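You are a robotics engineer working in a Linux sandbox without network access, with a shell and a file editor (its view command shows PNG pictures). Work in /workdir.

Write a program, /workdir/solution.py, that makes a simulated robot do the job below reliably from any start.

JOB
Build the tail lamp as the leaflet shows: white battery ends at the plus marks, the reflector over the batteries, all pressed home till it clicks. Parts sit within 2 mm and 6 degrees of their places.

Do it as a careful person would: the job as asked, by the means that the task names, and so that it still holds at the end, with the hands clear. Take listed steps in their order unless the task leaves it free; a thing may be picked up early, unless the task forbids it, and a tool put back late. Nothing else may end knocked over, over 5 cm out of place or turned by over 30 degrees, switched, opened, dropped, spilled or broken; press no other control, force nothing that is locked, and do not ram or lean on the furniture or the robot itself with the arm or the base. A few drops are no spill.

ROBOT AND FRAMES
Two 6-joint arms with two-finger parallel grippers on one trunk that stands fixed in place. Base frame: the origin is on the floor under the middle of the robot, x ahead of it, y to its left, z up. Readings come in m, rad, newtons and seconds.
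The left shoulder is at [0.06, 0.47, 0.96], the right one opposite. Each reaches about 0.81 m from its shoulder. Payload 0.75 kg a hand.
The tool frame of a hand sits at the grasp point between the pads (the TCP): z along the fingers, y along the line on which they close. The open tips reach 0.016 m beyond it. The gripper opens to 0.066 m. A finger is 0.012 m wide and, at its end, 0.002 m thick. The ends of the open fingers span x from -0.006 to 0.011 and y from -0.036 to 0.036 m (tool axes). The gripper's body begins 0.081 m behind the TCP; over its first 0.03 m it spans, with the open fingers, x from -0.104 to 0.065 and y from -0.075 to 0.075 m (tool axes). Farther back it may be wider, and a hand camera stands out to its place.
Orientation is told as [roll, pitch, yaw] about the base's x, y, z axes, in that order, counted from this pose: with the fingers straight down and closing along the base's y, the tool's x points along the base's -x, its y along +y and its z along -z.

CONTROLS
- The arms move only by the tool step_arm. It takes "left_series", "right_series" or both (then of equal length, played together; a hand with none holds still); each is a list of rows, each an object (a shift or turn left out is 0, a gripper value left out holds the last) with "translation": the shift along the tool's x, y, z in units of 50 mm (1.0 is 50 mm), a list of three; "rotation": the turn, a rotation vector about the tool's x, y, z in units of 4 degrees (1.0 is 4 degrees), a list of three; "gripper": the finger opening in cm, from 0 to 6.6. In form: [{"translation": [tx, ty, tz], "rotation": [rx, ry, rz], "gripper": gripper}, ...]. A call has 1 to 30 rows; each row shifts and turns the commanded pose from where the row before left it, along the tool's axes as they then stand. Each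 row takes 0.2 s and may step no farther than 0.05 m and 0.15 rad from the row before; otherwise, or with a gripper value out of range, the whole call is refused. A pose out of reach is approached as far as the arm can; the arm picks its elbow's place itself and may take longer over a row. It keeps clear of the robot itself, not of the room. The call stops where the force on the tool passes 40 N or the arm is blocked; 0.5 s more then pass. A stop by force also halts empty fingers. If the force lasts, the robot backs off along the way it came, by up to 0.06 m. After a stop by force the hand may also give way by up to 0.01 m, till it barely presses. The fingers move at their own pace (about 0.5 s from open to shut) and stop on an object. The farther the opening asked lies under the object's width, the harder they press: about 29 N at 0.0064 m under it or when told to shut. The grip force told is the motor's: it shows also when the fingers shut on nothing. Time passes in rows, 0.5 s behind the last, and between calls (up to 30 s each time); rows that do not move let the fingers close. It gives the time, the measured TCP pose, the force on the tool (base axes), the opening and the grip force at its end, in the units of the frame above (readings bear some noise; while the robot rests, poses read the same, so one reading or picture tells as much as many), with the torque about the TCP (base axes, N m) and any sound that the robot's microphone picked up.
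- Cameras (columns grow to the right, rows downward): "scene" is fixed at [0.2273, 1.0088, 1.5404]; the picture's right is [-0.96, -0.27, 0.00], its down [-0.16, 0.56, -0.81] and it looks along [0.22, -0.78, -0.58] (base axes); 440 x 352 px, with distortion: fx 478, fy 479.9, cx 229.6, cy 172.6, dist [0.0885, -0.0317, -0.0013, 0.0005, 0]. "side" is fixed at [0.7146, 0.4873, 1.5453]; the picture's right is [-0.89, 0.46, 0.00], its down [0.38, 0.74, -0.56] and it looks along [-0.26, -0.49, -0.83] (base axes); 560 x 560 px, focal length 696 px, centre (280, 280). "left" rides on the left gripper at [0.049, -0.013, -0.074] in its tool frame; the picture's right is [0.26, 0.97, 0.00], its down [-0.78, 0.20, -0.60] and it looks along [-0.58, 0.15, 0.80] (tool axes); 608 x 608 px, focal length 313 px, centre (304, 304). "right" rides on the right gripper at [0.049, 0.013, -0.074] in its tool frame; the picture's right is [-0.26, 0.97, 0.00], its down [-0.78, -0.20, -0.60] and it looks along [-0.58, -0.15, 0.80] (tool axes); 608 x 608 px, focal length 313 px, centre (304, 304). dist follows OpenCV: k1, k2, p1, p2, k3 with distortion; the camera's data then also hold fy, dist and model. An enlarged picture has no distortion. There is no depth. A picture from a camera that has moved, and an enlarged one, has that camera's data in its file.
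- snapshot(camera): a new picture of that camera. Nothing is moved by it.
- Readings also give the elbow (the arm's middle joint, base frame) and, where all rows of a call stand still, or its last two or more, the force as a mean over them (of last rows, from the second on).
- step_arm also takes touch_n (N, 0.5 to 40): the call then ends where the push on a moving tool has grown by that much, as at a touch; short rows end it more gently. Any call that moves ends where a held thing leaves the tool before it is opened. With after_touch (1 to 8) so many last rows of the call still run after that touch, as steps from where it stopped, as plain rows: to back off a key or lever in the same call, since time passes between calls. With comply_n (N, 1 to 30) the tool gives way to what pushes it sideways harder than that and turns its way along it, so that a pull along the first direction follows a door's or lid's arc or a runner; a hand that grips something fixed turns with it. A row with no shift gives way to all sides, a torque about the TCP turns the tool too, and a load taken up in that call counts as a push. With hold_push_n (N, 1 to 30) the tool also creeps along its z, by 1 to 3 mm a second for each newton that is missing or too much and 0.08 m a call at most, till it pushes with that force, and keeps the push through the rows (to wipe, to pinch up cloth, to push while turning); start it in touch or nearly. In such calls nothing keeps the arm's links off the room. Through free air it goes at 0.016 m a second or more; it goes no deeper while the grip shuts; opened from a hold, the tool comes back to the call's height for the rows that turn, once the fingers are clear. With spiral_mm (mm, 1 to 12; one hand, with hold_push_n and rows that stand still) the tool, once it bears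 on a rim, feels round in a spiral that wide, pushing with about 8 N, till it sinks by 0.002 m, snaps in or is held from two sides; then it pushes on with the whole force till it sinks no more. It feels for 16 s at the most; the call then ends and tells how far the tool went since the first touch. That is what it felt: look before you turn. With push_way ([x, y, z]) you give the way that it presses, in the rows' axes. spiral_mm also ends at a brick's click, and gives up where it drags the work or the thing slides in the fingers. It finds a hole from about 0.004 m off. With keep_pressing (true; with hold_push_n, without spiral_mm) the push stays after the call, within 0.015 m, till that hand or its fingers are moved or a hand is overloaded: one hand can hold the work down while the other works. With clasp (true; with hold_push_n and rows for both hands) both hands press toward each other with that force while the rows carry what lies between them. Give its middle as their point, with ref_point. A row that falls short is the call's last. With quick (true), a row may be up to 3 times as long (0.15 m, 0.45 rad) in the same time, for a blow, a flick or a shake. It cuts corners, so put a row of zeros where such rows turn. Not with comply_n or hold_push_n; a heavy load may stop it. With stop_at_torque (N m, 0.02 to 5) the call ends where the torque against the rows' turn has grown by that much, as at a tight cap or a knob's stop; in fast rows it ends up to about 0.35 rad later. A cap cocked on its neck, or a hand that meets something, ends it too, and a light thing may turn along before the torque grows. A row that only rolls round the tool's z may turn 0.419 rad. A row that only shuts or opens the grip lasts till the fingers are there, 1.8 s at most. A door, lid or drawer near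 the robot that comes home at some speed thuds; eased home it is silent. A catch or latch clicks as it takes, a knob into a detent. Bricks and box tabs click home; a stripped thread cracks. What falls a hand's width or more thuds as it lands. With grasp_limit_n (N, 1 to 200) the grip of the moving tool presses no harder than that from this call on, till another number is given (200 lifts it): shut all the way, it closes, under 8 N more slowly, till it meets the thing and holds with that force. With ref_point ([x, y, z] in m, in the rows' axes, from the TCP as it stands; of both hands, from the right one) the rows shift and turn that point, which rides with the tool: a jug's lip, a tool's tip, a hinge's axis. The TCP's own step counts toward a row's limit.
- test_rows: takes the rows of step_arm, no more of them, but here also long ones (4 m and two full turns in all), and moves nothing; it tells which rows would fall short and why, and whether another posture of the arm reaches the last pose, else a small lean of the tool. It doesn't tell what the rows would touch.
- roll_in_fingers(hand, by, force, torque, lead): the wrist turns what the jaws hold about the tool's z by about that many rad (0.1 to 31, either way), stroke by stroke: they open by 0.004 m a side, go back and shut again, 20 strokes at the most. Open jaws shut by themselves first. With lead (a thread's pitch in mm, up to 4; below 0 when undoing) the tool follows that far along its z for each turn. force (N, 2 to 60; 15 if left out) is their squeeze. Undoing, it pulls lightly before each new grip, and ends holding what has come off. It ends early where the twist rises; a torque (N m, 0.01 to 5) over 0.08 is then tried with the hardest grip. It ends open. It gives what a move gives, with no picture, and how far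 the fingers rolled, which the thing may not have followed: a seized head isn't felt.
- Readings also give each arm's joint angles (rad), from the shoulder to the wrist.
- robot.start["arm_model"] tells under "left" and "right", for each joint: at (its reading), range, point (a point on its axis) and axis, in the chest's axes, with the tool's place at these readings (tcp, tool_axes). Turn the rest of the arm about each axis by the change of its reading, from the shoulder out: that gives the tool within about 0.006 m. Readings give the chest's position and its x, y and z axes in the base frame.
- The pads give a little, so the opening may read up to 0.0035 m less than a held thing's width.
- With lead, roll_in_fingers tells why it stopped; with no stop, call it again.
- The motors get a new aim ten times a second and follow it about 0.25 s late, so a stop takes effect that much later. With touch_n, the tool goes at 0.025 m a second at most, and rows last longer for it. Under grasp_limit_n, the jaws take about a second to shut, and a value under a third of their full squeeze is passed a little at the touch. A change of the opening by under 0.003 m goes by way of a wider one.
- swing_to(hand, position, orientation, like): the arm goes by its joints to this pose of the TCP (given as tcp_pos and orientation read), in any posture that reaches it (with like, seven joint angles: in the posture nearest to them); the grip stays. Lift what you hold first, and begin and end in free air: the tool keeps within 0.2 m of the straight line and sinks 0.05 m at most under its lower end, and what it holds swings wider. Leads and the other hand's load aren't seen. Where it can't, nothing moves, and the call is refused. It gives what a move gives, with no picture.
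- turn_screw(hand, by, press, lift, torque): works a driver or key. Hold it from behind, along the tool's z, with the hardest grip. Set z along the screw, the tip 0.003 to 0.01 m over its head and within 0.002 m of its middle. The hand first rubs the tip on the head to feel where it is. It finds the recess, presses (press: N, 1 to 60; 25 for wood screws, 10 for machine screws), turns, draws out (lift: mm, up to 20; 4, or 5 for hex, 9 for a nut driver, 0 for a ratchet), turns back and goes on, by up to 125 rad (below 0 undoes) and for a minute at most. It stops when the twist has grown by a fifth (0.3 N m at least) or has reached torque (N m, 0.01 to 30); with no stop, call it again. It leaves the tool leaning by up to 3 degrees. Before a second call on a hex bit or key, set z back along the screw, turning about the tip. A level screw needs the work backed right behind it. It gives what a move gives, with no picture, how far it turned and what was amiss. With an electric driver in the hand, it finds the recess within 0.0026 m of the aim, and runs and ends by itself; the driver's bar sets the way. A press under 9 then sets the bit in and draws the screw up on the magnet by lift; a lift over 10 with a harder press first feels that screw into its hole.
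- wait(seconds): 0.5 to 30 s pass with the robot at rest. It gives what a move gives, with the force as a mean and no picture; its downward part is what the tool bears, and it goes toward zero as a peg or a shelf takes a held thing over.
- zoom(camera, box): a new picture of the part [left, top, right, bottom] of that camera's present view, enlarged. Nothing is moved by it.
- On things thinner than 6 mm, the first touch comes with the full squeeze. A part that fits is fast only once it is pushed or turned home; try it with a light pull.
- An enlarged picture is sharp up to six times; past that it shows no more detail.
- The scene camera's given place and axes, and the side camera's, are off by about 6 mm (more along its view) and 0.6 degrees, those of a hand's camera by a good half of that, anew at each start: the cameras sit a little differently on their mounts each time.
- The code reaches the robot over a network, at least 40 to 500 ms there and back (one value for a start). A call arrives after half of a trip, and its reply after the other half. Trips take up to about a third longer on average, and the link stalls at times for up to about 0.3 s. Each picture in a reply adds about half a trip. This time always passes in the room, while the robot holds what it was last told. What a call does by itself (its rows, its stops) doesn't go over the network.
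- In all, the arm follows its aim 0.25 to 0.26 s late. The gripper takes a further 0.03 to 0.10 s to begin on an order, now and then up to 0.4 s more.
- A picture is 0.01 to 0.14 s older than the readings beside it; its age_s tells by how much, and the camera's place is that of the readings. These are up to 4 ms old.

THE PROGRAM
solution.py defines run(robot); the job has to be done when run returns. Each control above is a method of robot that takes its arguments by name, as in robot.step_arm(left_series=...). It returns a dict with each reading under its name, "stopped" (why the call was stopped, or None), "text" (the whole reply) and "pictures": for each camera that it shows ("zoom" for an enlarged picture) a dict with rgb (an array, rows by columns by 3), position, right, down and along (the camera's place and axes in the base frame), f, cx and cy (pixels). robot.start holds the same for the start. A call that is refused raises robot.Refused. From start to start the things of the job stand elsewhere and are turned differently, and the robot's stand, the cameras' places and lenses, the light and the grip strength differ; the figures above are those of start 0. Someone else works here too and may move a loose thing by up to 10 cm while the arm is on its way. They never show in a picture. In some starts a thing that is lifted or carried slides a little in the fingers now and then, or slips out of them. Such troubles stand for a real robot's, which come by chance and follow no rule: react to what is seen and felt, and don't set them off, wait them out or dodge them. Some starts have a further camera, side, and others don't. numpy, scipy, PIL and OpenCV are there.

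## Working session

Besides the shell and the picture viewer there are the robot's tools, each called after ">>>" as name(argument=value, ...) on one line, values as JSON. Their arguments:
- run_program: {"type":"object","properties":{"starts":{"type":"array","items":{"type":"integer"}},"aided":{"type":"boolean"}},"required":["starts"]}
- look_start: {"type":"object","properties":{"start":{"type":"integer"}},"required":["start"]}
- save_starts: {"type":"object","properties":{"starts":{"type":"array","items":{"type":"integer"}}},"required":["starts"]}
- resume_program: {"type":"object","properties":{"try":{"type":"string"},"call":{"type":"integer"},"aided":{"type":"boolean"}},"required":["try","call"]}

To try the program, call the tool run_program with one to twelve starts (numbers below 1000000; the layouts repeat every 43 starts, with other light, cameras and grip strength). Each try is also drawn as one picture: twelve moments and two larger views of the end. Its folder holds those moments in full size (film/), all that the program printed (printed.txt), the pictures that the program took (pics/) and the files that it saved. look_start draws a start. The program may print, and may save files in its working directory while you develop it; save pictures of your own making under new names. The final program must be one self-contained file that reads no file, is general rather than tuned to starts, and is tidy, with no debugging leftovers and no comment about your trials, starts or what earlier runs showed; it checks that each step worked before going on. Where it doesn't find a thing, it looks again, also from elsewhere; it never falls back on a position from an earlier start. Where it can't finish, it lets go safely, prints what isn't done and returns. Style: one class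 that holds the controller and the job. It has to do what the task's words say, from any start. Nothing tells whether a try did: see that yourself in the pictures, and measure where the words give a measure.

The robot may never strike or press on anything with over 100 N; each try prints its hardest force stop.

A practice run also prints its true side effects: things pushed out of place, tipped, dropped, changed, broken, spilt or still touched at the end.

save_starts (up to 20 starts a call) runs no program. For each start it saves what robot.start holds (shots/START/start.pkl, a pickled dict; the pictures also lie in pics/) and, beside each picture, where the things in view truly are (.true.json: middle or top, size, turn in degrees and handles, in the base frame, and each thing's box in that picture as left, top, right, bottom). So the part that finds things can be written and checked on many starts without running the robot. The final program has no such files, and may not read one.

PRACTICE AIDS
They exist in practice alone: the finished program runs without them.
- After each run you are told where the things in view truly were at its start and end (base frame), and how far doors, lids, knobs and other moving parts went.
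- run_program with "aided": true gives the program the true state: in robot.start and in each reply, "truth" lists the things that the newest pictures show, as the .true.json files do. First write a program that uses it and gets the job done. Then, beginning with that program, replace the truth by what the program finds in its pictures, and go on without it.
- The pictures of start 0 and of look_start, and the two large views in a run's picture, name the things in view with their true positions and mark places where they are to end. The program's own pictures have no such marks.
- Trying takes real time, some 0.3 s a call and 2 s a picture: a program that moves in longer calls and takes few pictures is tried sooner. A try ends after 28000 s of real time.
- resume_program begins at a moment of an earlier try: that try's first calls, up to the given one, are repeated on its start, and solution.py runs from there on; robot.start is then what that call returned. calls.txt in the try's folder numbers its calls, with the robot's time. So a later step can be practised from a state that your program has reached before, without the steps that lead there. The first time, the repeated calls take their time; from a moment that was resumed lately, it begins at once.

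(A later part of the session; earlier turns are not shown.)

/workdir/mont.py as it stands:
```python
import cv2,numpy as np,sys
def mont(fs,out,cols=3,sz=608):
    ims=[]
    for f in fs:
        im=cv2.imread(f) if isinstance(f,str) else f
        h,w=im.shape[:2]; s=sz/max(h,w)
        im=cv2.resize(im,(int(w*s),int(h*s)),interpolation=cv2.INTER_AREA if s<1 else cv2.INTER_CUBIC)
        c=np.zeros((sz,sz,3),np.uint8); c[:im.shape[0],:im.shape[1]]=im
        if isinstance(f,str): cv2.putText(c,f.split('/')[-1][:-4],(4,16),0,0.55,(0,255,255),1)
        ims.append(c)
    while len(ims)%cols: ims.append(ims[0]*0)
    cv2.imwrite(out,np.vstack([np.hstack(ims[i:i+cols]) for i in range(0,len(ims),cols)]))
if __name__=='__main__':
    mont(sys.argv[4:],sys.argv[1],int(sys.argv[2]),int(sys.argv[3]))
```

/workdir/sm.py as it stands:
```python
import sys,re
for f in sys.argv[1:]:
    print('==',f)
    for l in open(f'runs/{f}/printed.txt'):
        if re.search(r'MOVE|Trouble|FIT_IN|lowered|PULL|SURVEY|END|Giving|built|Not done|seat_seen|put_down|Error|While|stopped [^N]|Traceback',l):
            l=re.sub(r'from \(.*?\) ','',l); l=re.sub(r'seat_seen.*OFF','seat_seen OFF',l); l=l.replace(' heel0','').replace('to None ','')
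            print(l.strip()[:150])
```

```bash
cd /workdir && python3 sm.py 021_start0 021_start1 021_start5 021_start11
```

```text
== 021_start0
47 SURVEY base(580 87 735.9 -177°) battery(375 10 753.4 -113°) battery(416 -9 753.9 66°) circuit board(395 271 753.6 -110°) mirror block(433 -161 737.
47 MOVE base left x30 yaw0 lean24 w58 to (424 88 736.3 160°) clock 109.4
58  put_down (424 88 736.3 160°)
67 MOVE battery left x0 yaw0 lean-0 w14 clock 179.9
96   lowered [-0.3  0.4  5.1]
103  FIT_IN None clicks 1 clock 269.0
103 MOVE battery left x0 yaw0 lean16 w14 clock 269.0
125   lowered [-0.   0.2  5.6]
132  FIT_IN None clicks 2 clock 335.1
132 MOVE circuit board left x0 yaw-90 lean-0 w38 clock 335.1
158   lowered [ 0.5 -0.3  1.4]
164  FIT_IN None clicks 3 clock 406.5
164 MOVE mirror block right x0 yaw90 lean32 w22 clock 406.5
193   lowered [-0.1 -0.7  8.2]
200   lowered [ 0.1 -1.3  8.4]
208   lowered [-0.2 -2.   8.8]
227   lowered [0.6 0.9 0.3]
234   seat_seen OFF [-0.3 -0.3  0.1  0.   0.   0.5]
234  FIT_IN None clicks 3 clock 563.3
234 MOVE seal left x0 yaw0 lean-0 w58 clock 563.3
258   lowered [-0.8 -0.1  3.7]
265   seat_seen OFF raised
265  FIT_IN raised clicks 3 clock 648.9
Trouble: the seal is not seen down in its place.
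268 MOVE seal left x0 yaw0 lean8 w58 clock 657.5
Trouble: the fingers didn't get round the seal.
281 MOVE seal left x0 yaw180 lean-0 w58 clock 687.4
299  FIT_IN raised clicks 3 clock 746.8
Trouble: the lamp is not where it was.
299  put_down (461 215 755.2 70°)
333 SURVEY base(466 211 755.0 -110°) table 737.5 clock 861.3
333 MOVE seal left x0 yaw180 lean8 w58 clock 861.3
349  FIT_IN raised clicks 3 clock 908.0
Trouble: the lamp is not where it was.
349  put_down (461 215 755.2 70°)
380 SURVEY base(470 213 743.1 70°) table 738.4 clock 1010.6
380 MOVE seal left x0 yaw0 lean-8 w58 clock 1010.6
395  FIT_IN raised clicks 3 clock 1051.7
Trouble: the lamp is not where it was.
395  put_down (461 215 755.2 70°)
425 SURVEY base(467 220 752.9 70°) table 738.7 clock 1146.4
425 MOVE seal left x0 yaw180 lean-8 w58 clock 1146.4
442  FIT_IN raised clicks 3 clock 1205.7
Trouble: the seal can't be made out in the fingers.
442  put_down (461 215 755.2 70°)
451 MOVE seal left x0 yaw180 lean16 w58 clock 1219.7
Trouble: the base is not where it was.
479 SURVEY base(460 205 753.1 -110°) table 739.0 clock 1311.8
479 MOVE seal left x0 yaw0 lean16 w58 clock 1311.8
Trouble: the seal can't be made out from close by.
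Giving up: the seal could not be fitted.
Not done: seal, lens, reflector.
491 END clock 1360.3
== 021_start1
53 SURVEY base(440 3 739.5 179°) battery(326 -59 757.1 88°) battery(282 -58 757.4 -91°) circuit board(435 187 756.9 -64°) mirror block(599 20 740.4 94
53 MOVE base left x15 yaw0 lean16 w58 to (304 36 739.6 0°) clock 114.7
Trouble: the fingers didn't get round the base.
70 MOVE base left x0 yaw0 lean16 w58 to (304 36 740.0 0°) clock 181.4
86  put_down (304 36 740.0 0°)
98 MOVE battery right x0 yaw180 lean8 w14 clock 250.4
124   lowered [-0.4 -0.   4.1]
130  FIT_IN None clicks 1 clock 334.0
130 MOVE battery right x0 yaw0 lean-0 w14 clock 334.0
155   lowered [-0.4 -0.   5.4]
162  FIT_IN None clicks 2 clock 409.6
162 MOVE circuit board left x0 yaw180 lean-0 w38 clock 409.6
187   lowered [-0.1 -0.3  1.5]
193  FIT_IN None clicks 3 clock 485.5
195 PULL mirror block left x0 yaw60 lean46 w0 (598 18 739.9 94°) (501 46 739.6 94°)
204 MOVE mirror block left x0 yaw180 lean24 w37 clock 514.5
236   lowered [-0.1 -0.6  0.2]
243   seat_seen OFF [-0.1 -0.4  0.1  0.  -0.1  1.3]
243  FIT_IN None clicks 3 clock 598.8
243 MOVE seal left x0 yaw180 lean-0 w58 clock 598.8
268   lowered [0.9 0.2 4.7]
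279   lowered [ 0.2 -1.4  6.5]
288   lowered [ 0.2 -0.5  3.3]
295   seat_seen OFF [ 0.4 -0.4  0.3  0.1  0.   0.1]
295  FIT_IN None clicks 3 clock 719.5
295 MOVE lens right x0 yaw180 lean8 w58 clock 719.5
326   lowered [ 0.1 -1.1  1.3]
332  FIT_IN None clicks 4 clock 823.9
332 MOVE reflector left x0 yaw180 lean-0 w44 clock 823.9
357   lowered [-0.3  0.5  1.7]
363  FIT_IN None clicks 5 clock 894.6
The lamp is built.
364 END clock 899.5
== 021_start5
56 SURVEY base(601 100 736.2 91°) battery(484 -148 753.7 73°) battery(441 -135 754.4 -107°) circuit board(389 252 753.8 -86°) mirror block(496 114 735
56 MOVE base left x53 yaw90 lean24 w2 to (403 21 736.4 60°) clock 156.1
78  put_down (403 21 736.4 60°)
88 MOVE battery right x0 yaw180 lean8 w14 clock 268.7
111   lowered [-0.6 -0.1  5. ]
117  FIT_IN None clicks 1 clock 347.7
117 MOVE battery right x0 yaw180 lean8 w14 clock 347.7
142   lowered [-0.6 -0.   2.2]
147  FIT_IN None clicks 2 clock 426.5
147 MOVE circuit board left x0 yaw180 lean-0 w38 clock 426.5
173   lowered [-0.1  0.5  1.4]
179  FIT_IN None clicks 3 clock 519.0
179 MOVE mirror block left x0 yaw90 lean-0 w22 clock 519.0
212   lowered [-0.  -0.4  1.2]
219   seat_seen OFF [-0.3 -0.4  0.1  0.  -0.   0.3]
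219  FIT_IN None clicks 3 clock 625.1
219 MOVE seal left x0 yaw0 lean8 w58 clock 625.1
242   lowered [-1.3 -0.   5.1]
277   lowered [0.5 0.1 3.6]
284   seat_seen OFF [ 0.7 -0.4  0.3 -0.1 -0.   0. ]
284  FIT_IN None clicks 3 clock 811.6
287 PULL lens right x0 yaw-60 lean28 w0 (600 -121 734.9 -83°) (557 -108 734.9 -83°)
295 MOVE lens right x32 yaw0 lean32 w58 to (478 -39 736.0 160°) clock 851.3
304  put_down (478 -39 736.0 160°)
314 MOVE lens left x18 yaw0 lean32 w58 clock 905.7
370   lowered [-0.1  0.8  1.5]
376  FIT_IN None clicks 4 clock 1090.3
376 MOVE reflector left x0 yaw90 lean8 w52 clock 1090.3
402   lowered [-0.2 -0.   1.1]
408  FIT_IN None clicks 5 clock 1175.9
The lamp is built.
409 END clock 1182.1
== 021_start11
54 SURVEY base(439 -3 739.4 -91°) battery(346 -164 757.5 -90°) battery(391 -164 756.7 90°) circuit board(354 198 756.7 -65°) mirror block(354 -12 739.
54 MOVE base left x-15 yaw180 lean16 w58 to (419 53 739.5 40°) clock 113.2
Trouble: the fingers didn't get round the base.
75 MOVE base left x0 yaw180 lean16 w58 to (419 53 738.4 40°) clock 185.5
Trouble: the fingers didn't get round the base.
86 MOVE base left x-30 yaw180 lean8 w58 to (419 53 738.4 40°) clock 211.3
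Trouble: the fingers didn't get round the base.
94 MOVE base left x0 yaw0 lean-16 w58 to (419 53 740.0 40°) clock 228.4
107  put_down (419 53 740.0 40°)
117 MOVE battery right x0 yaw180 lean16 w14 clock 288.3
147   lowered [-0.5 -0.   5.4]
153  FIT_IN None clicks 1 clock 371.2
153 MOVE battery right x0 yaw180 lean16 w14 clock 371.2
173   lowered [-0.7 -0.1  5.5]
180  FIT_IN None clicks 2 clock 424.9
180 MOVE circuit board left x0 yaw180 lean-0 w38 clock 424.9
214   lowered [ 0.1 -0.5  3.7]
224   lowered [0.1 0.2 1.5]
230  FIT_IN None clicks 3 clock 528.6
230 MOVE mirror block left x0 yaw90 lean8 w22 clock 528.6
249   lowered [ 0.2 -0.4  1.4]
256   seat_seen OFF [-0.2  0.1  0.1 -0.  -0.   0.2]
256  FIT_IN None clicks 3 clock 580.4
256 MOVE seal left x0 yaw0 lean-0 w58 clock 580.4
280   lowered [-0.2  0.2  2.1]
287   seat_seen OFF [-0.4  0.3  0.3 -0.1  0.   0.1]
287  FIT_IN None clicks 3 clock 652.4
287 MOVE lens right x-18 yaw180 lean16 w58 clock 652.4
310   lowered [-0.1  0.   1.2]
316  FIT_IN None clicks 4 clock 726.0
316 MOVE reflector left x0 yaw0 lean-0 w44 clock 726.0
343   lowered [0.1 0.7 2. ]
349  FIT_IN None clicks 5 clock 796.3
The lamp is built.
350 END clock 802.1
```

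```bash
cd /workdir && awk '$1>=45 && $1<=110' runs/021_start11/printed.txt | cut -c1-260
```

```text
  47   cand reflector 0.70/212 0.46/282 0.35/282 | (368 121 747.8 115°)1.44 (498 -238 754.6 123°)1.15
  49  eye right 0.64/446[ 1.9  0.9  6.8  0.   0.3 -0.4]
  50   cand base 0.09/953 0.07/1268 | 
  51   cand battery 0.52/107 | (379 -181 760.8 90°)1.29
  52   cand lens 0.67/785 0.30/787 | (479 -215 739.9 123°)1.55
  54   cand reflector 0.55/236 0.56/282 | (581 -53 766.9 2°)1.29 (492 -234 764.6 123°)1.23
  54 GROUND [ 314.3 -261.7] [549.2 276.9]
  54 SURVEY base(439 -3 739.4 -91°) battery(346 -164 757.5 -90°) battery(391 -164 756.7 90°) circuit board(354 198 756.7 -65°) mirror block(354 -12 739.3 77°) seal(444 202 758.2 115°) lens(493 -197 739.2 123°) reflector(381 139 756.7 115°) table 739.5 clock 11
  54 MOVE base left x-15 yaw180 lean16 heel0 w58 from (439 -3 739.4 -91°) to (419 53 739.5 40°) clock 113.2
  57   sight base far True 0.54/1420[-0.1  3.9  0.1  0.6 -0.5  0.4] 0.54/1420[ 0.9 -1.1  0.1  0.6 -0.6 -0.1] (441 -5 738.6 -90°)
  62    home True 4 [ 0.2 -0.9  0.2  0.2  0.5  0.3] q3 1.06
  63   sight base near True 0.50/1544[ 0.1  0.4 -0.2 -0.1 -0.  -0. ] (441 -4 738.1 -91°)
  64       tip [442.7  10.7 743.9] F [-7.8 10.2  3.2]
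  72    home False 8 [-3.2 -0.9 -3.8 -0.5  1.5  0.4] q3 1.07
  74    grip 74.1 -> 66.1
  75       tip [439.4  10.1 764. ] F [ 3.3 -2.4 -5.1]
  75 MOVE base left x0 yaw180 lean16 heel0 w58 from (441 -4 738.1 -91°) to (419 53 738.4 40°) clock 185.5
  77   sight base far True 0.54/1220[-0.7 -6.9  0.3  0.2 -0.  -0.2] 0.54/1220[-3.7  0.1  0.3  0.3 -0.2 -0.7] (434 -3 738.1 -91°)
  81    home True 3 [ 0.7  0.2  2.3 -0.2 -0.1  0.3] q3 1.01
  82   sight base near True 0.51/1325[-0.3  0.1 -0.2 -0.2  0.1  0. ] (435 -1 738.2 -91°)
  83       tip [438.6  -2.9 747.7] F [-6.6  6.2  2.5]
  85    grip 74.1 -> 66.1
  86       tip [439.   -2.6 774.3] F [ 4.2 -4.1 -4.6]
  86 MOVE base left x-30 yaw180 lean8 heel0 w58 from (435 -1 738.2 -91°) to (419 53 738.4 40°) clock 211.3
  88   sight base far True 0.53/1502[-0.3 -0.8 -0.5  0.1  0.  -0. ] 0.53/1502[ 4.7 -1.8 -0.5  0.1 -0.1 -0.6] (434 -1 738.2 -91°)
  90   sight base near True 0.51/1536[-0.4  0.2 -0.4 -0.2  0.   0. ] (436 2 739.5 -90°)
  91       tip [439.2  30.1 747. ] F [-4.9  4.5  2.1]
  93    grip 74.1 -> 66.1
  94       tip [437.3  30.5 775.1] F [ 2.5 -1.5 -4.9]
  94 MOVE base left x0 yaw0 lean-16 heel0 w58 from (436 2 739.5 -90°) to (419 53 740.0 40°) clock 228.4
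  97   sight base far True 0.51/1417[ 3.1 -2.2  1.2  0.3 -0.1 -0.1] 0.51/1417[ 0.1 -3.2  1.2  0.3 -0.2 -0.3] (436 3 741.3 -90°)
  99    home True 1 [-1.8  0.8 -2.  -0.1  0.1  0.1] q3 1.05
 100   sight base near True 0.51/1396[-0.   0.8  0.  -0.   0.   0.1] (436 3 741.1 -90°)
 103    home True 3 [-0.  -0.1  0.2  0.1 -0.1  0. ] q3 1.04
 104       tip [435.    4.5 742.6] F [-4.3  6.8  4.4]
 105    grip 0.0 -> 56.9
 107   held 0.51/1286[-0.2 -0.1 -0.3  0.2  0.   0.2] width 56.9
 107  put_down (419 53 740.0 40°)
 110   held 0.54/1287[-0.  0.  0.  0.  0. -0.] width 56.9
```

```bash
cd /workdir && grep -n " eye " runs/021_start11/printed.txt; ls runs/021_start11 | head -30; python3 mont.py v/a.png 3 600 runs/021_start11/d0063_*.jpg runs/021_start11/d0082_*.jpg runs/021_start11/d0090_*.jpg runs/021_start11/d0100_*.jpg runs/021_start11/d0107_*.jpg; sed -n 60,95p runs/021_start11/calls.txt | cut -c1-250
```

```text
1:   3  eye left 0.56/446[-0.8  1.  -6.6  0.  -0.4 -0. ]
8:  13  eye left 0.63/446[-0.7  1.1 -6.6  0.  -0.4 -0. ]
15:  21  eye left 0.63/446[-0.7  1.1 -6.6  0.  -0.4 -0. ]
18:  26  eye right 0.61/446[ 1.9  0.9  6.8  0.1  0.3 -0.4]
25:  39  eye right 0.64/446[ 1.8  0.9  6.7  0.1  0.4 -0.4]
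31:  49  eye right 0.64/446[ 1.9  0.9  6.8  0.   0.3 -0.4]
calls.txt
d0057_sight_base.jpg
d0063_sight_base.jpg
d0077_sight_base.jpg
d0082_sight_base.jpg
d0088_sight_base.jpg
d0090_sight_base.jpg
d0097_sight_base.jpg
d0100_sight_base.jpg
d0107_held.jpg
d0110_held.jpg
d0117_sight_base.jpg
d0122_sight_base.jpg
d0125_sight_battery.jpg
d0130_sight_battery.jpg
d0135_held.jpg
d0138_cmp.jpg
d0144_cmp.jpg
d0147_cmp.jpg
d0155_sight_base.jpg
d0157_sight_battery.jpg
d0159_sight_battery.jpg
d0165_held.jpg
d0167_cmp.jpg
d0170_cmp.jpg
d0173_cmp.jpg
d0183_sight_base.jpg
d0185_sight_circuit_board.jpg
d0187_sight_circuit_board.jpg
d0193_held.jpg
60 152.2 s step_arm
61 154.6 s step_arm
62 157.2 s step_arm
63 157.3 s zoom
64 160.9 s step_arm
65 163.7 s step_arm
66 166.4 s step_arm
67 169.2 s step_arm
68 171.8 s step_arm
69 174.4 s step_arm
70 176.6 s step_arm
71 178.8 s step_arm
72 181.0 s step_arm
73 182.2 s step_arm
74 183.3 s step_arm
75 185.5 s step_arm
76 190.6 s step_arm
77 190.6 s zoom
78 195.3 s step_arm
79 198.1 s step_arm
80 200.9 s step_arm
81 203.5 s step_arm
82 203.5 s zoom
83 206.8 s step_arm
84 208.0 s step_arm
85 209.1 s step_arm
86 211.3 s step_arm
87 215.4 s step_arm
88 215.5 s zoom
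89 219.9 s step_arm
90 219.9 s zoom
91 223.9 s step_arm
92 225.1 s step_arm
93 226.2 s step_arm
94 228.4 s step_arm
95 237.2 s step_arm
```

View /workdir/v/a.png

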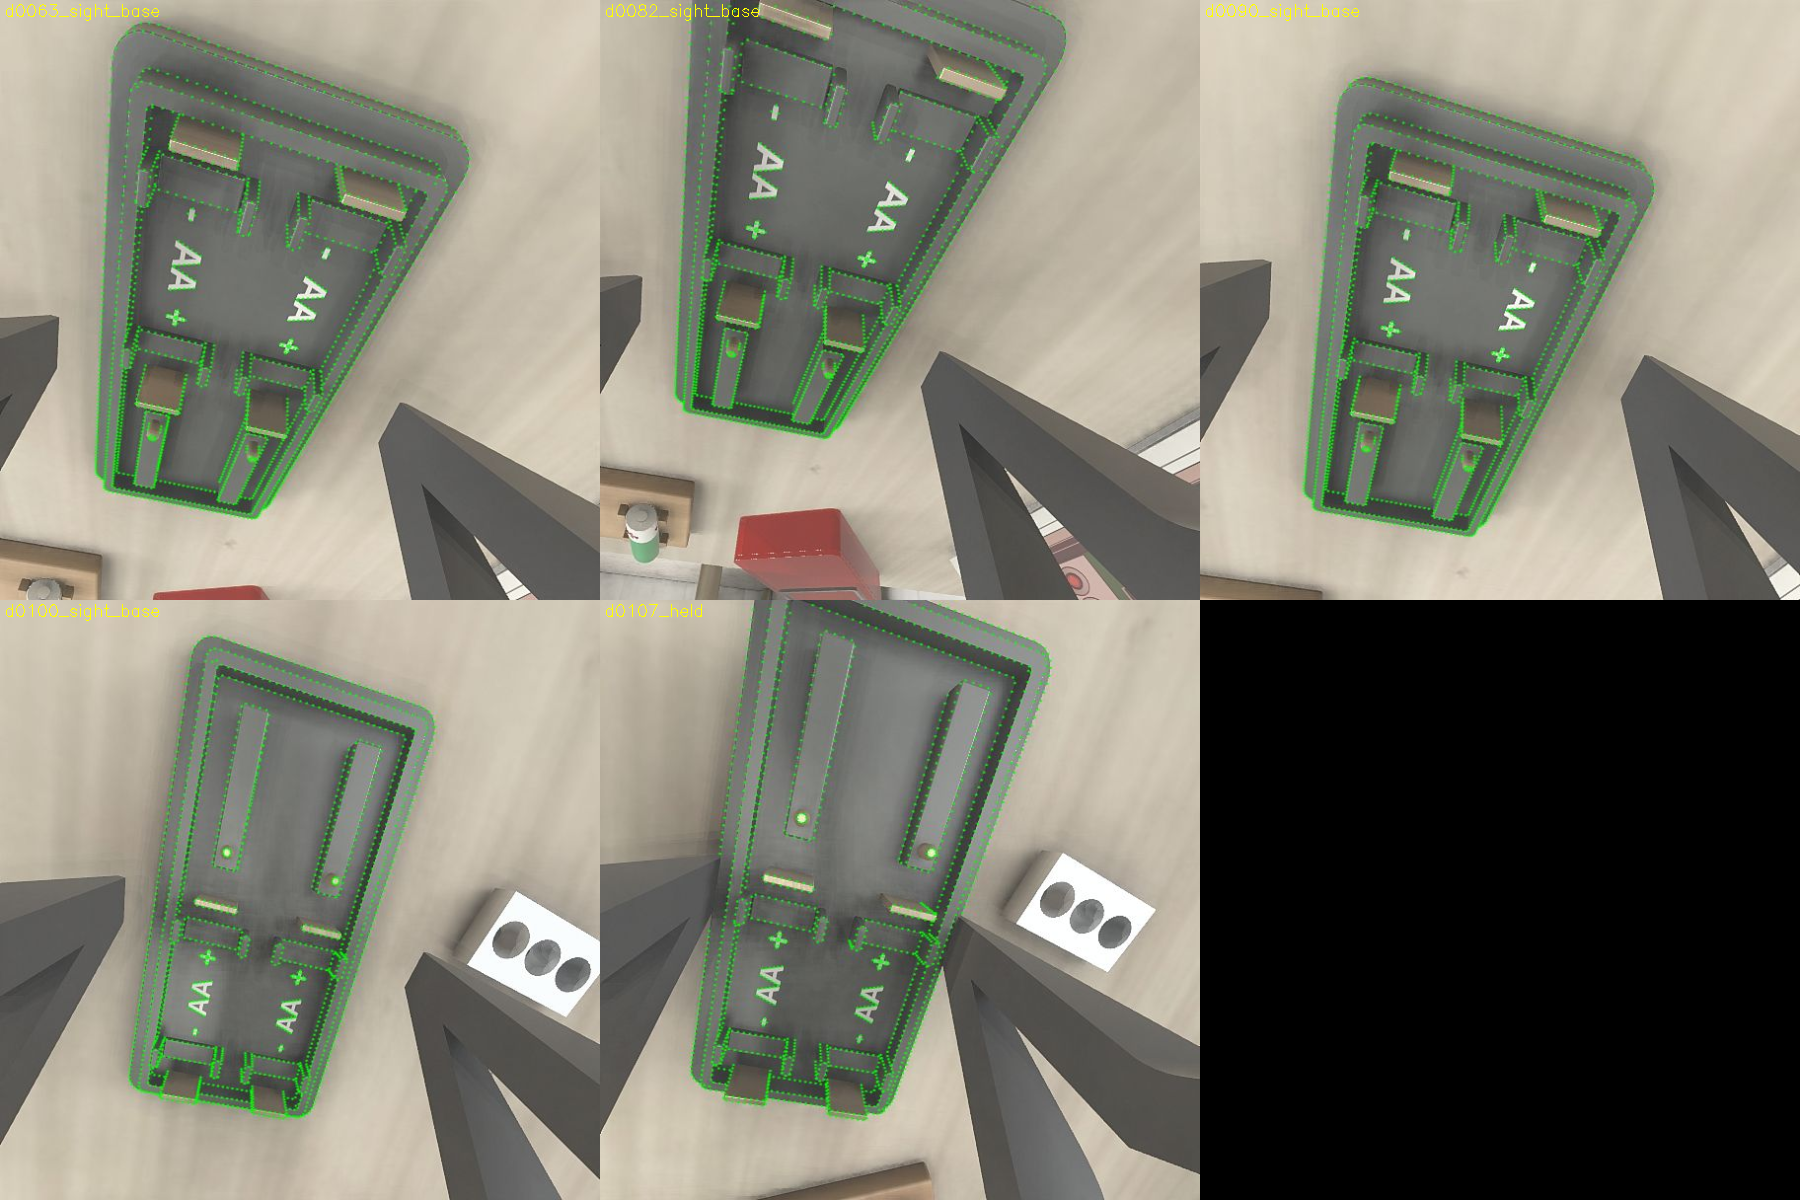

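```bash
cd /workdir && awk '$1>=53 && $1<=100' runs/021_start1/printed.txt | cut -c1-260
```

```text
  53   cand reflector 0.65/243 0.38/281 0.11/238 | (485 -163 759.9 48°)1.33 (513 -121 762.7 137°)1.06
  53 GROUND [ 258.9 -234.5] [618.4 409.6]
  53 SURVEY base(440 3 739.5 179°) battery(326 -59 757.1 88°) battery(282 -58 757.4 -91°) circuit board(435 187 756.9 -64°) mirror block(599 20 740.4 94°) seal(523 194 758.0 116°) lens(501 -173 738.8 45°) reflector(462 129 756.9 116°) table 739.6 clock 114.7
  53 MOVE base left x15 yaw0 lean16 heel0 w58 from (440 3 739.5 179°) to (304 36 739.6 0°) clock 114.7
  56   sight base far True 0.47/1455[ 1.2  0.9  1.7  0.4 -0.  -0. ] 0.47/1455[-1.8 -2.1  1.7  0.6  0.  -1.2] (439 3 740.0 179°)
  59    home True 2 [-0.3 -1.7  1.4  0.2  0.  -0.2] q3 0.98
  60   sight base near True 0.46/1506[ 0.1 -0.4 -0.   0.  -0.   0.1] (439 4 740.1 179°)
  66    home True 6 [-0.1 -0.4  1.1  0.1 -0.1 -0.1] q3 1.00
  67       tip [424.4   1.7 749.6] F [-0.4 -0.2  2.9]
  69    grip 74.0 -> 66.0
  70       tip [426.2  -1.  777.8] F [ 1.7 -4.3 -5.5]
  70 MOVE base left x0 yaw0 lean16 heel0 w58 from (439 4 740.1 179°) to (304 36 740.0 0°) clock 181.4
  72   sight base far True 0.48/1336[ 0.1  0.8 -0.   0.1 -0.1 -0.1] 0.48/1336[ 1.1 -2.2 -0.   0.5 -0.2 -1.1] (439 3 739.9 179°)
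  76    home True 3 [-0.9 -0.9  0.8 -0.5 -0.1  0.5] q3 0.94
  77   sight base near True 0.46/1479[-0.2 -0.5 -0.1 -0.   0.   0.1] (439 4 739.7 179°)
  81    home True 4 [-0.  -0.1  1.5 -0.   0.3  0.1] q3 0.92
  82       tip [438.7   2.3 745.5] F [ 1.7 -0.2  2.9]
  83    home True 1 [-1.4  0.6  0.7  0.  -0.  -0.1] q3 0.93
  84    grip 0.0 -> 57.0
  86   held 0.47/1448[ 0.1 -0.1  0.1 -0.1  0.  -0.1] width 57.0
  86  put_down (304 36 740.0 0°)
  89   held 0.48/1446[ 0.1  0.   0.1  0.2  0.  -0. ] width 57.0
  91    home True 2 [ 1.4 -0.1  0.4 -0.  -0.2 -0.4] q3 1.22
  95    grip 68.0 -> 66.1
  96       tip [303.4  36.6 757.9] F [ 6.3 -8.6 -4.1]
  98   sight base far True 0.48/1444[-0.  -0.1 -0.4  0.1  0.5  0. ] 0.48/1444[-5.  -1.1 -0.4  0.1  0.5  0.3] (304 35 739.7 0°)
  98 MOVE battery right x0 yaw180 lean8 heel0 w14 from (326 -58 757.4 88°) to None clock 250.4
```

```bash
cd /workdir && awk '$1>=234 && $1<=268' runs/021_start0/printed.txt | cut -c1-230; echo; awk '$1>=258 && $1<=295' runs/021_start1/printed.txt | cut -c1-230
```

```text
 234   seat_seen 0.41/1194[ 0.2  0.6 -0.4  0.4  0.  -0.1] 0.72/270[-0.2  0.2  0.7  0.4 -0.1  0.5] 0.33/270[-0.2 -0.2  2.6 -2.3  0.1  0.4] 0.67/211[-0.3 -0.3  0.1  0.   0.   0.5] OFF [-0.3 -0.3  0.1  0.   0.   0.5]
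 234  FIT_IN None clicks 3 clock 563.3
 234 MOVE seal left x0 yaw0 lean-0 heel0 w58 from (461 214 755.7 70°) to None clock 563.3
 238   sight base far True 0.52/1511[0.1 1.  0.1 0.2 0.  0.1] 0.52/1511[ 0.3  2.4  0.1 -0.1  0.1  7.6] (422 93 735.9 158°)
 240   sight seal far True 0.66/622[ 0.  -0.5  0.   0.1 -0.2  0.1] 0.66/622[-1.3  0.1  0.1 -0.1 -0.2 -0.3] (461 214 755.7 70°)
 242   sight seal near True 0.62/606[ 0.8 -0.  -0.6 -0.1  0.2  0. ] (461 215 755.2 70°)
 243       tip [462.4 213.8 755.4] F [0.6 0.1 3.3]
 244    home True 1 [ 0.4 -0.3  0.6 -0.1 -0.3  0.2] q3 1.53
 245    grip 0.0 -> 57.1
 247   held 0.58/560[ 0.1 -0.  -0.1 -0.1  0.1  0.3] width 57.1
 249   cmp 0.55/560[ 0.  -0.  -0.   0.1 -0.   0. ] 0.49/1229[ 0.1  0.   0.1  0.1  0.  -0. ] REL [-2.7 -1.4 24.4  0.2 -0.  -0.2]
 250    home True 1 [ 0.7  1.6  1.9 -0.1  0.3  0.4] q3 1.23
 252   cmp 0.56/560[-0.  0.  0. -0. -0.  0.] 0.49/1279[ 0.2 -0.1 -0.4  0.   0.   0. ] REL [-2.9  1.8 15.  -3.8 -2.  -0.2]
 253       rel [ 0.4 -0.1  6.3 -4.3 -3.  -0.3] F [-6.9  8.8  2.4] want [ 0.  14.3  0.   0.   0.   0. ] got [ 0.1 17.1 -1.  -2.1  2.7 -0.3]
 254       rel [-0.8  0.7  7.6 -4.3 -3.1 -0.4] F [-4.5  5.2  2.2] want [ 0.  -2.3  0.   0.   0.   0. ] got [  0.1   4.  -12.8   1.   10.4  -2.8]
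 254    home True 2 [ 0.4  0.3 -0.2  0.6  1.2  0.4] q3 1.11
 255       rel [ 2.1 -1.3  9.8 -4.9 -4.1 -0.4] F [-6.5  5.5  0.6] want [-1.6  0.   0.   0.  17.3  0. ] got [-0.6  0.5 -7.3 -0.7 27.8 -1.4]
 256       rel [ 2.2 -1.5  6.  -5.  -4.5 -0.4] F [-4.3  4.4  4. ] want [ 0.  14.2  0.   0.   0.   0. ] got [ -0.2  12.4 -10.4  -0.1   5.    1.2]
 257       rel [ 0.6 -1.   3.8  0.2  0.6 -0.1] F [ 5.4 -6.5 -0.7] want [ -20.8  -76.4  171.4   50.5 -204.1  -34.2] got [ -19.9  -81.1  166.3   50.3 -205.1  -34.7]
 258   cmp 0.33/554[ 0.3  0.1  0.5 -0.1 -0.1  0.3] 0.41/555[ 0.1 -0.1  1.   2.  -3.  -0.3] 0.49/1053[-2.   1.7  0.1 -0.3 -0.  -0.2] REL [-0.8 -0.1  3.7  0.5  0.6  0.2]
 258   lowered [-0.8 -0.1  3.7]
 259    bear 10 z 744.1 [-0.2  0.  11.6]
 262    grip 64.0 -> 63.9
 263       tip [422.5  95.9 765.2] F [ 2.4 -2.9 -4.3]
 265   seat_seen 0.55/1319[ 0.5 -1.   0.1  0.1 -0.2 -0.3] 0.71/343[-0.8 -0.4  3.8 -0.  -2.8  0. ] 0.70/349[-0.9 -0.4 -2.2  0.1 -2.9  0. ] OFF raised
 265  FIT_IN raised clicks 3 clock 648.9
 267    grip 71.9 -> 63.9
 268       tip [422.9  96.3 820.3] F [ 2.2 -1.4 -3.9]
 268 MOVE seal left x0 yaw0 lean8 heel0 w58 from (422 96 744.9 157°) to None clock 657.5

 258   cmp 0.54/610[-0.   0.1 -0.  -0.  -0.   0. ] 0.47/1225[-0.2 -0.2 -0.4  0.   0.   0. ] REL [ 3.5  0.5 26.4 -0.  -0.9 -0.2]
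 259    home True 1 [-1.9 -0.3 -0.4  0.   0.5 -0.3] q3 1.41
 262    home True 2 [-0.5  0.1  0.1 -0.1  0.1  0.2] q3 1.29
 263   cmp 0.62/610[-0. -0. -0.  0.  0.  0.] 0.47/1338[ 0.1  0.3  0.   0.1 -0.1 -0. ] REL [ 2.4 -2.9 13.3  3.8  1.9 -0.3]
 264       rel [ 1.3 -0.2  7.   4.4  2.1 -0.5] F [-2.4  5.9  4. ] want [ 0.  11.8  0.   0.   0.   0. ] got [ 0.3 11.3  2.4 -2.8 -1.6 -1.1]
 264    home True 1 [-0.5 -0.3  0.4 -0.7 -0.2  0.4] q3 1.29
 265       rel [-0.6  1.9  7.   5.2  2.5 -0.6] F [ 2.4 -3.1 -1.4] want [ 3.1  0.   0.   0.  17.9  0. ] got [ 1.8  1.6 -2.  -1.4 14.5  0. ]
 266       rel [-1.1  2.3  6.2  5.4  2.6 -0.7] F [-3.4  5.   6.6] want [0.  9.4 0.  0.  0.  0. ] got [ 0.4  2.5 -1.6  0.2  3.1 -1.9]
 267       rel [-0.9  2.2  4.  -0.2 -0.1 -0. ] F [ 4.1 -8.4  0.5] want [  -3.3  -60.8  143.    11.1 -185.2    3.1] got [  -4.6  -66.4  137.9   11.5 -179.     1.4]
 268   cmp 0.38/608[-0.2 -0.3 -0.3 -0.3  0.7  0.1] 0.48/607[-0.  -0.   1.  -1.9  3.  -0.1] 0.49/1053[ 0.5 -1.5  0.3  0.2  0.1 -0.2] REL [ 0.9  0.2  4.7 -2.4  2.8  0.1]
 268   lowered [0.9 0.2 4.7]
 270   cmp 0.58/608[-0.   0.1 -0.6  0.9  0.5  0.1] 0.47/1270[-0.2  1.3 -0.3 -0.2 -0.1  0.1] REL [ 0.9  0.2 17.9 -1.1  3.4  0.1]
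 271    home True 1 [-0.7 -0.6 -0.4 -0.1 -0.3  0.2] q3 1.44
 273    home True 1 [-0.  -0.1  0.1  0.  -0.  -0.1] q3 1.34
 274   cmp 0.64/607[-0.  -0.  -0.1  0.4 -0.  -0. ] 0.48/1310[ 0.6 -0.2  0.1 -0.1 -0.1  0.3] REL [ 1.4 -2.2 13.1  4.1  1.9 -0.3]
 275       rel [-0.8  0.5  6.8  4.8  2.5 -0.6] F [-3.8  4.4  2.3] want [ 0.  11.4  0.   0.   0.   0. ] got [ 0.1 11.6  2.6  2.8  0.3 -6.7]
 275    home True 1 [ 1.6 -0.9  0.8 -1.1 -0.6  0.5] q3 1.34
 276       rel [-1.3  2.2  7.   5.2  2.8 -0.5] F [-1.2  2.9 -0.5] want [ 0.4  0.   0.   0.  10.6  0. ] got [-1.   0.  -0.5  1.2  8.6  0. ]
 277       rel [-1.6  1.7  5.9  5.2  2.8 -0.7] F [-3.8  5.9  7. ] want [0.  9.5 0.  0.  0.  0. ] got [ 0.3  3.2 -2.1  1.6 -1.2 -5.2]
 278       rel [-0.2  0.3  6.6 -0.2 -0.4 -0.3] F [ 5.5 -7.8  2.1] want [   0.5  -57.5  136.8   -6.7 -180.8   27. ] got [   0.1  -65.6  126.   -10.9 -168.7   23.6]
 279   cmp 0.58/607[-0.  -0.   0.1  0.4  0.4 -0. ] 0.51/1071[ 2.3 -1.1  0.3  0.4  0.1 -0.2] REL [ 0.2 -1.4  6.5 -0.2 -0.2 -0.1]
 279   lowered [ 0.2 -1.4  6.5]
 281   cmp 0.57/607[ 0.   0.  -0.1  0.   0.2  0. ] 0.48/1281[ 0.2 -0.3 -0.2 -0.3 -0.1  0. ] REL [ 0.  -0.3 19.4  0.2  0.2 -0.1]
 283   cmp 0.63/607[-0. -0.  0. -0.  0.  0.] 0.47/1393[-0.1  0.2 -0.1 -0.1  0.1 -0.1] REL [ 1.6 -2.2 13.3  3.6  1.8 -0.4]
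 284       rel [ 0.6 -0.7  7.9  4.2  2.2 -0.3] F [-1.7  1.9  2.2] want [ 0.  11.8  0.   0.   0.   0. ] got [ 0.  12.7 -3.5  0.4  2.6  0.9]
 284    home True 1 [ 0.2  0.2 -0.5 -0.4 -0.3  0.2] q3 1.37
 285       rel [-1.3  2.3  8.2  5.2  2.5 -0.2] F [-0.9  2.1  0. ] want [ 1.8  0.   0.   0.  16.8  0. ] got [ 1.6  1.  -2.  -2.5 19.3  3.2]
 286       rel [-1.6  2.7  6.2  5.5  2.6 -0.2] F [-0.8  2.5  4.4] want [ 0. 12.  0.  0.  0.  0.] got [ 0.7  6.8 -5.5 -1.   5.   0.5]
 287       rel [-0.2  2.   3.3 -0.1 -0.3  0.2] F [ 4.7 -8.4  0.6] want [  -2.   -57.2  138.4   -1.4 -186.5   13.9] got [  -3.3  -58.4  127.4   -5.2 -178.1   18.5]
 288   cmp 0.44/607[-0.1 -0.  -0.  -0.  -0.2  0. ] 0.44/607[-0.   0.1  0.9 -2.1 -0.4  0.1] 0.54/1171[ 2.4 -1.3  0.   0.2 -0.1  0.2] REL [ 0.2 -0.5  3.3 -0.3 -0.2 -0. ]
 288   lowered [ 0.2 -0.5  3.3]
 289    bear 10 z 747.2 [-1.6  3.  14.8]
 292    grip 64.0 -> 63.8
 293       tip [303.7  45.8 765. ] F [ 0.6 -1.  -5.3]
 295   seat_seen 0.57/1228[0.  1.3 0.2 0.1 0.  0.2] 0.77/189[ 0.4 -0.4  0.7 -0.4  0.1  0.1] 0.77/189[ 0.4 -0.4 -5.3 -0.6  0.2  0.1] 0.75/185[ 0.4 -0.4  0.3  0.1  0.   0.1] OFF [ 0.4 -0.4  0.3  0.1  0.   0.1]
 295  FIT_IN None clicks 3 clock 719.5
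 295 MOVE lens right x0 yaw180 lean8 heel0 w58 from (499 -173 738.7 45°) to None clock 719.5
```

```bash
cd /workdir && awk '$1>=232 && $1<=284' runs/021_start5/printed.txt | cut -c1-230; echo; awk '$1>=268 && $1<=287' runs/021_start11/printed.txt | cut -c1-230
```

```text
 232   cmp 0.58/558[-0. -0.  0.  0. -0.  0.] 0.49/1365[ 0.   0.3  0.4  0.1  0.1 -0. ] REL [ 0.1 -0.2 23.6 -0.1 -0.4  0. ]
 236    home True 3 [ 0.4 -0.6 -0.3 -0.4 -0.1  0.2] q3 0.90
 237   cmp 0.60/558[-0.  0.  0. -0. -0.  0.] 0.53/1179[ 0.3  0.5 -0.4  0.1 -0.   0. ] REL [-2.4 -2.3 14.2  4.  -1.8 -0.2]
 238       rel [-1.8 -0.8  7.5  4.4 -1.9 -0.1] F [ 1.3 -1.7  2.3] want [ 0. 12.  0.  0.  0.  0.] got [ 0.  11.3  1.1  0.1 -5.5  0.2]
 238    home True 1 [ 0.8  0.3 -0.1 -0.6  0.   0.2] q3 0.90
 239       rel [ 0.8  3.4  6.7  5.5 -2.3 -0.3] F [ 3.7 -6.  -0.4] want [-4.2  0.   0.   0.  19.6  0. ] got [-1.9 -0.5  4.2  0.1 16.8 -3.4]
 240       rel [ 1.2  3.7  6.2  5.5 -2.3 -0.3] F [-1.8  2.   6.9] want [0.  7.9 0.  0.  0.  0. ] got [-0.3 -0.6  2.9 -0.7 -1.7 -0.1]
 241       rel [ 1.7  1.9  5.1 -0.7  0.1 -0.2] F [  7.3 -10.2  -0.1] want [  -2.5  -86.9  199.5   17.7 -213.3  -31.8] got [  -2.6  -94.   195.3   15.7 -213.5  -35.1]
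 242   cmp 0.52/562[ 0.  -0.   0.  -0.1 -1.5 -0.1] 0.47/1094[ 0.6 -3.   0.1 -0.3  0.   0.3] REL [-1.3 -0.   5.1 -0.5 -1.4 -0.6]
 242   lowered [-1.3 -0.   5.1]
 244   cmp 0.58/563[-0.   0.   0.   0.2 -0.3  0.1] 0.49/1331[ 0.2  0.9 -0.5  0.   0.1 -0.9] REL [-0.7 -0.4 18.3 -0.1 -2.   0.3]
 255    home False 10 [ 0.1  1.6 -0.7  0.2 -0.1  0.1] q3 0.97
 256   cmp 0.60/563[-0.   0.   0.1  0.1 -0.1  0.1] 0.51/1022[ 1.1  1.   0.3 -0.1 -0.1 -0.3] REL [-3.  -5.  13.7  3.6 -1.8  0.3]
 266    home True 10 [ 0.5  0.4 -0.5  0.5 -0.  -0. ] q3 1.00
 267   cmp 0.60/564[-0.  -0.  -0.1 -0.   0.1 -0. ] 0.44/1188[-0.1 -1.3  0.2  0.2  0.2 -0.5] REL [-2.2 -1.6 13.6  3.1 -1.9  0.6]
 269    home True 2 [ 0.1 -0.9  0.8  0.2 -0.   0.1] q3 0.98
 270   cmp 0.60/563[-0.  0. -0. -0.  0. -0.] 0.43/1178[ 0.1  0.  -0.1  0.1  0.1 -0. ] REL [-2.  -1.5 12.7  3.5 -1.9  0. ]
 271       rel [-1.1  0.4  6.4  3.9 -2.1  0.2] F [-6.   5.3  2.6] want [0.  9.4 0.  0.  0.  0. ] got [-0.4 10.1  2.2  0.5 -3.7  1.3]
 272       rel [-1.7 -0.7  6.3  3.8 -2.   0.2] F [-1.5  2.1  1.8] want [ 0.  -1.8  0.   0.   0.   0. ] got [-0.1  2.2 -3.6  1.4 -2.2 -0.2]
 273       rel [-2.  -0.4  7.6  3.9 -2.   0.1] F [-7.   7.8  2.1] want [ 0. -2.  0.  0.  0.  0.] got [ 0.3 -0.5 -3.8  0.3  7.2 -1.1]
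 273    home True 3 [ 1.  -0.1 -0.2 -0.2  0.1  0. ] q3 0.98
 274       rel [ 0.9  0.   8.6  4.5 -2.   0.3] F [ 6.5 -6.8 -2.2] want [-5.1  0.   0.   0.  17.7  0. ] got [-5.6  1.9 -6.9  1.8 15.6 -0.2]
 275       rel [ 1.2  1.1  5.3  4.9 -2.2  0.2] F [-4.2  4.1  4.5] want [ 0.  11.3  0.   0.   0.   0. ] got [ 0.2  7.3 -2.9 -0.4  2.2 -0.1]
 276       rel [ 0.5 -0.8  3.8 -0.3  0.5 -0.1] F [  8.6 -10.5  -0.1] want [  -4.5  -72.4  168.8   26.2 -183.4  -49.7] got [  -5.5  -71.9  154.6   32.8 -176.6  -53.9]
 277   cmp 0.47/563[ 0.   0.   0.  -0.1  0.1 -0. ] 0.39/1141[-2.5 -3.2  0.2 -0.2  0.6  0.2] REL [ 0.5  0.1  3.6 -0.2 -0.1 -0.3]
 277   lowered [0.5 0.1 3.6]
 278    bear 10 z 744.1 [-5.4  4.2 14.9]
 281    grip 64.0 -> 63.8
 282       tip [404.4  30.4 764.1] F [ 5.5 -5.6 -4.7]
 284   seat_seen 0.43/1338[ 1.1  4.1 -1.2  0.1 -0.8  0.3] 0.75/182[ 0.7 -0.4  0.7  0.1  0.1  0. ] 0.75/182[ 0.7 -0.4 -5.3  0.4  0.1  0. ] 0.71/182[ 0.7 -0.4  0.3 -0.1 -0.   0. ] OFF [ 0.7 -0.4  0.3 -0.1 -0.   0. ]
 284  FIT_IN None clicks 3 clock 811.6

 268    grip 0.0 -> 57.0
 270   held 0.53/561[0.1 0.  1.  1.3 0.1 0. ] width 57.0
 272   cmp 0.52/561[-0.1 -0.   0.  -0.  -0.1  0. ] 0.47/1328[ 0.6  0.1 -0.1  0.1 -0.1  0.1] REL [-0.1 -0.1 24.3 -0.1 -0.3 -0.1]
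 274    home True 1 [-0.5  0.   0.9 -0.1  0.3  0.2] q3 0.93
 275   cmp 0.58/561[ 0.  0. -0. -0. -0.  0.] 0.52/1182[-0.2  0.6 -0.2  0.2  0.1 -0. ] REL [-0.7 -3.  12.7  3.7 -2.2 -0.1]
 276       rel [-0.6 -0.3  6.7  4.7 -2.3 -0.2] F [-6.1  8.6  2.9] want [0.  9.6 0.  0.  0.  0. ] got [  0.2  16.6 -11.2   0.1  12.8  -0.2]
 276    home True 1 [-0.6 -0.1  0.8 -1.   0.5  0.2] q3 0.92
 277       rel [ 0.8  1.8  6.6  5.3 -2.4 -0.1] F [ 5.1 -8.9 -1.7] want [-3.3  0.   0.   0.  13.4  0. ] got [-2.1  0.6 -0.6 -0.3  9.7 -0.5]
 278       rel [ 0.5  2.7  5.6  5.5 -2.3 -0. ] F [-3.6  6.3  3.8] want [0.  7.9 0.  0.  0.  0. ] got [ 0.1  0.5  2.9  1.3 -0.7  0.5]
 279       rel [ 0.3  3.8  2.3 -0.1 -0.3  0. ] F [  7.8 -10.8  -1.7] want [ -15.3  -82.   182.9   35.4 -196.5  -26.6] got [ -10.8  -86.6  183.5   30.  -193.9  -19.3]
 280   cmp 0.33/561[ 0.1  0.  -0.1 -0.1  0.5 -0.1] 0.38/629[-7.1  0.4 -1.6 -1.1 -3.  -0.8] 0.51/1132[-1.3 -0.2  0.2  0.3 -0.1 -0.5] REL [-0.2  0.2  2.1 -0.4 -0.2  0.6]
 280   lowered [-0.2  0.2  2.1]
 281    bear 10 z 745.1 [-2.7  5.1 12.4]
 284    grip 64.0 -> 63.9
 285       tip [411.4  60.2 763.8] F [-0.8  1.1 -3.8]
 287   seat_seen 0.53/1339[-0.7  3.9 -0.1  0.3  0.   0.4] 0.78/211[-0.5  0.3  0.4 -0.5 -0.   0.1] 0.77/214[-0.5  0.3 -5.6 -0.4 -0.1  0.1] 0.75/214[-0.4  0.3  0.3 -0.1  0.   0.1] OFF [-0.4  0.3  0.3 -0.1  0.   0.1]
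 287  FIT_IN None clicks 3 clock 652.4
 287 MOVE lens right x-18 yaw180 lean16 heel0 w58 from (494 -188 737.9 123°) to None clock 652.4
```

```bash
cd /workdir && awk '$1>=164 && $1<=234' runs/021_start0/printed.txt | cut -c1-230; python3 mont.py v/a.png 3 600 runs/021_start0/d019[0-3]_cmp.jpg runs/021_start0/d020[0-8]_cmp.jpg; ls runs/021_start0 | grep -E "d0(1[89]|2[0-3])"
```

```text
 164  FIT_IN None clicks 3 clock 406.5
 164 MOVE mirror block right x0 yaw90 lean32 heel0 w22 from (434 -156 738.0 24°) to None clock 406.5
 168   sight base far True 0.46/1321[-0.4 -1.9  0.7 -0.5  0.1 -0.8] 0.46/1321[ 0.1 -0.6  0.7 -0.4  0.4 -7. ] (424 93 736.8 158°)
 171   sight mirror block far True 0.60/270[ 0.9  0.7 -0.8  0.3  0.1 -0.3] 0.60/270[ 0.3  0.4 -0.7  0.3 -0.7 -6.8] (434 -156 737.2 23°)
 173   sight mirror block near True 0.49/270[-0.6 -0.5 -0.6 -0.2  0.2  0. ] (434 -157 737.0 23°)
 174    grip 36.0 -> 36.2
 175       tip [ 432.8 -159.3  741.9] F [-5.7 -8.4  3.2]
 176    grip 0.0 -> 21.0
 178   held 0.53/199[-0.1 -1.2  0.1 -0.4  0.5 -0.1] width 21.0
 181   cmp 0.57/197[ 0.1  0.4 -1.   0.  -0.1 -0. ] 0.38/1122[ 0.5 -0.1 -0.4 -0.2  0.  -0. ] REL [-4.1  0.6 22.7 -0.1 -0.6 -1.2]
 183    home True 2 [ 0.7  2.  -2.3  0.6  0.7  0.2] q3 1.03
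 190    home True 6 [ 0.4  0.3 -0.2 -0.  -0.5  0.1] q3 1.03
 191   cmp 0.64/197[ 0.  -0.1 -0.1  0.1 -0.2 -0. ] 0.37/1051[-0.1  0.2 -0.1 -0.  -0.   0. ] REL [-0.4 -1.6 12.2  0.1  0.3 -0.1]
 192       rel [-0.1 -1.   8.3  0.3  0.3 -0.1] F [-0.5  1.4  3.3] want [ 0.  11.6  0.   0.   0.   0. ] got [ 0.4  6.3 -0.   0.4 -3.1 -0.3]
 193   cmp 0.67/197[-0.  -0.  -0.1  0.1 -0.1 -0. ] 0.36/995[-0.  -0.2  0.1 -0.1 -0.  -0.1] REL [-0.1 -0.7  8.2  0.5  0.2 -0. ]
 193   lowered [-0.1 -0.7  8.2]
 195   cmp 0.64/196[-0.  -0.1 -0.  -0.1 -0.   0. ] 0.36/1026[ 0.3 -0.1 -0.1  0.1  0.   0. ] REL [ 1.   1.2 14.6  0.9 -0.1  0.1]
 197    home True 1 [ 0.   0.1  1.4 -0.3  0.1 -0.2] q3 1.02
 198   cmp 0.64/196[ 0.  -0.   0.  -0.1 -0.  -0. ] 0.36/1011[-0.2 -0.7  0.9 -0.2 -0.  -0. ] REL [ 0.  -0.5  9.7  0.4 -0.1  0.3]
 199       rel [ 0.3 -0.7  7.6  0.4 -0.1  0.5] F [-3.9 -6.3  3.5] want [0.  7.9 0.  0.  0.  0. ] got [ 0.2  4.6 -1.6  2.9 -3.1 -5.4]
 200   cmp 0.65/196[ 0.   0.  -0.   0.1 -0.  -0. ] 0.35/1002[ 0.2  0.5 -0.8  0.   0.   0.1] REL [ 0.1 -1.3  8.4  0.5 -0.1  0.3]
 200   lowered [ 0.1 -1.3  8.4]
 202   cmp 0.63/196[-0. -0. -0. -0.  0.  0.] 0.36/1039[-0.1 -0.2 -0.2  0.2  0.  -0.2] REL [ 0.8 -0.2 15.3  0.5 -0.3  0.7]
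 205    home True 2 [-0.3  0.4  0.3 -0.3  0.4 -0.1] q3 1.02
 206   cmp 0.64/196[ 0.  0.  0. -0. -0.  0.] 0.36/1043[ 0.   0.   0.3 -0.  -0.   0.1] REL [ 0.1 -1.5 11.4  0.3 -0.4  0.1]
 207       rel [-0.5 -2.1  8.9  0.2 -0.3  0. ] F [-4.6 -8.8  4.7] want [ 0.  10.5  0.   0.   0.   0. ] got [-0.1  5.8 -1.8 -1.9 -6.6  0.6]
 208   cmp 0.65/196[-0. -0. -0. -0.  0.  0.] 0.36/1012[-0.3 -0.1  0.1 -0.2  0.  -0.1] REL [-0.2 -2.   8.8  0.4 -0.3  0.1]
 208   lowered [-0.2 -2.   8.8]
 210   cmp 0.63/196[-0. -0. -0.  0.  0.  0.] 0.37/1086[ 0.2 -0.1 -0.3  0.3 -0.  -0.1] REL [-0.2 -1.2 16.1  0.5 -0.4  0.1]
 216    home True 5 [ 0.5  0.7 -0.8  0.4 -0.4  0.1] q3 1.03
 217   cmp 0.64/196[ 0.  0.  0.  0. -0.  0.] 0.37/1062[-0.2  0.3  0.1  0.   0.   0. ] REL [-0.4 -2.1 12.8 -0.4  0.3 -0.1]
 223    home True 6 [ 0.1  0.5 -0.7  0.2  0.1  0.2] q3 1.03
 224   cmp 0.64/196[-0.  0. -0. -0. -0.  0.] 0.36/1057[ 0.1 -0.2  0.1  0.   0.   0. ] REL [-0.4 -1.4 12.7 -0.2 -0.1 -0.2]
 225       rel [ 0.2 -0.3  6.9  0.1 -0.3 -0.4] F [-2.7 -5.1  2.7] want [ 0.  12.3  0.   0.   0.   0. ] got [ 0.1  9.3  0.2  3.4 -3.9  0.5]
 226       rel [ 1.2  0.3  0.6  0.2 -0.4  0. ] F [-3.2 -5.1  4.4] want [ -0.   11.6   2.1   1.6 -14.9 -10.9] got [ -0.3  11.    0.3  10.5  -8.3 -15.3]
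 227   cmp 0.66/196[ 0. -0. -0. -0.  0.  0.] 0.34/854[ 0.6 -0.6  0.2 -0.4 -0.1 -0.2] REL [ 0.6  0.9  0.3  0.5 -0.3  0.3]
 227   lowered [0.6 0.9 0.3]
 228    bear 10 z 749.8 [-1.3  0.3 12.1]
 231    grip 28.0 -> 28.0
 232       tip [390.  106.5 771.2] F [ 5.8 10.  -5.5]
 234   seat_seen 0.41/1194[ 0.2  0.6 -0.4  0.4  0.  -0.1] 0.72/270[-0.2  0.2  0.7  0.4 -0.1  0.5] 0.33/270[-0.2 -0.2  2.6 -2.3  0.1  0.4] 0.67/211[-0.3 -0.3  0.1  0.   0.   0.5] OFF [-0.3 -0.3  0.1  0.   0.   0.5]
 234  FIT_IN None clicks 3 clock 563.3
 234 MOVE seal left x0 yaw0 lean-0 heel0 w58 from (461 214 755.7 70°) to None clock 563.3
d0181_cmp.jpg
d0191_cmp.jpg
d0193_cmp.jpg
d0195_cmp.jpg
d0198_cmp.jpg
d0200_cmp.jpg
d0202_cmp.jpg
d0206_cmp.jpg
d0208_cmp.jpg
d0210_cmp.jpg
d0217_cmp.jpg
d0224_cmp.jpg
d0227_cmp.jpg
d0234_seating.jpg
d0238_sight_base.jpg
```

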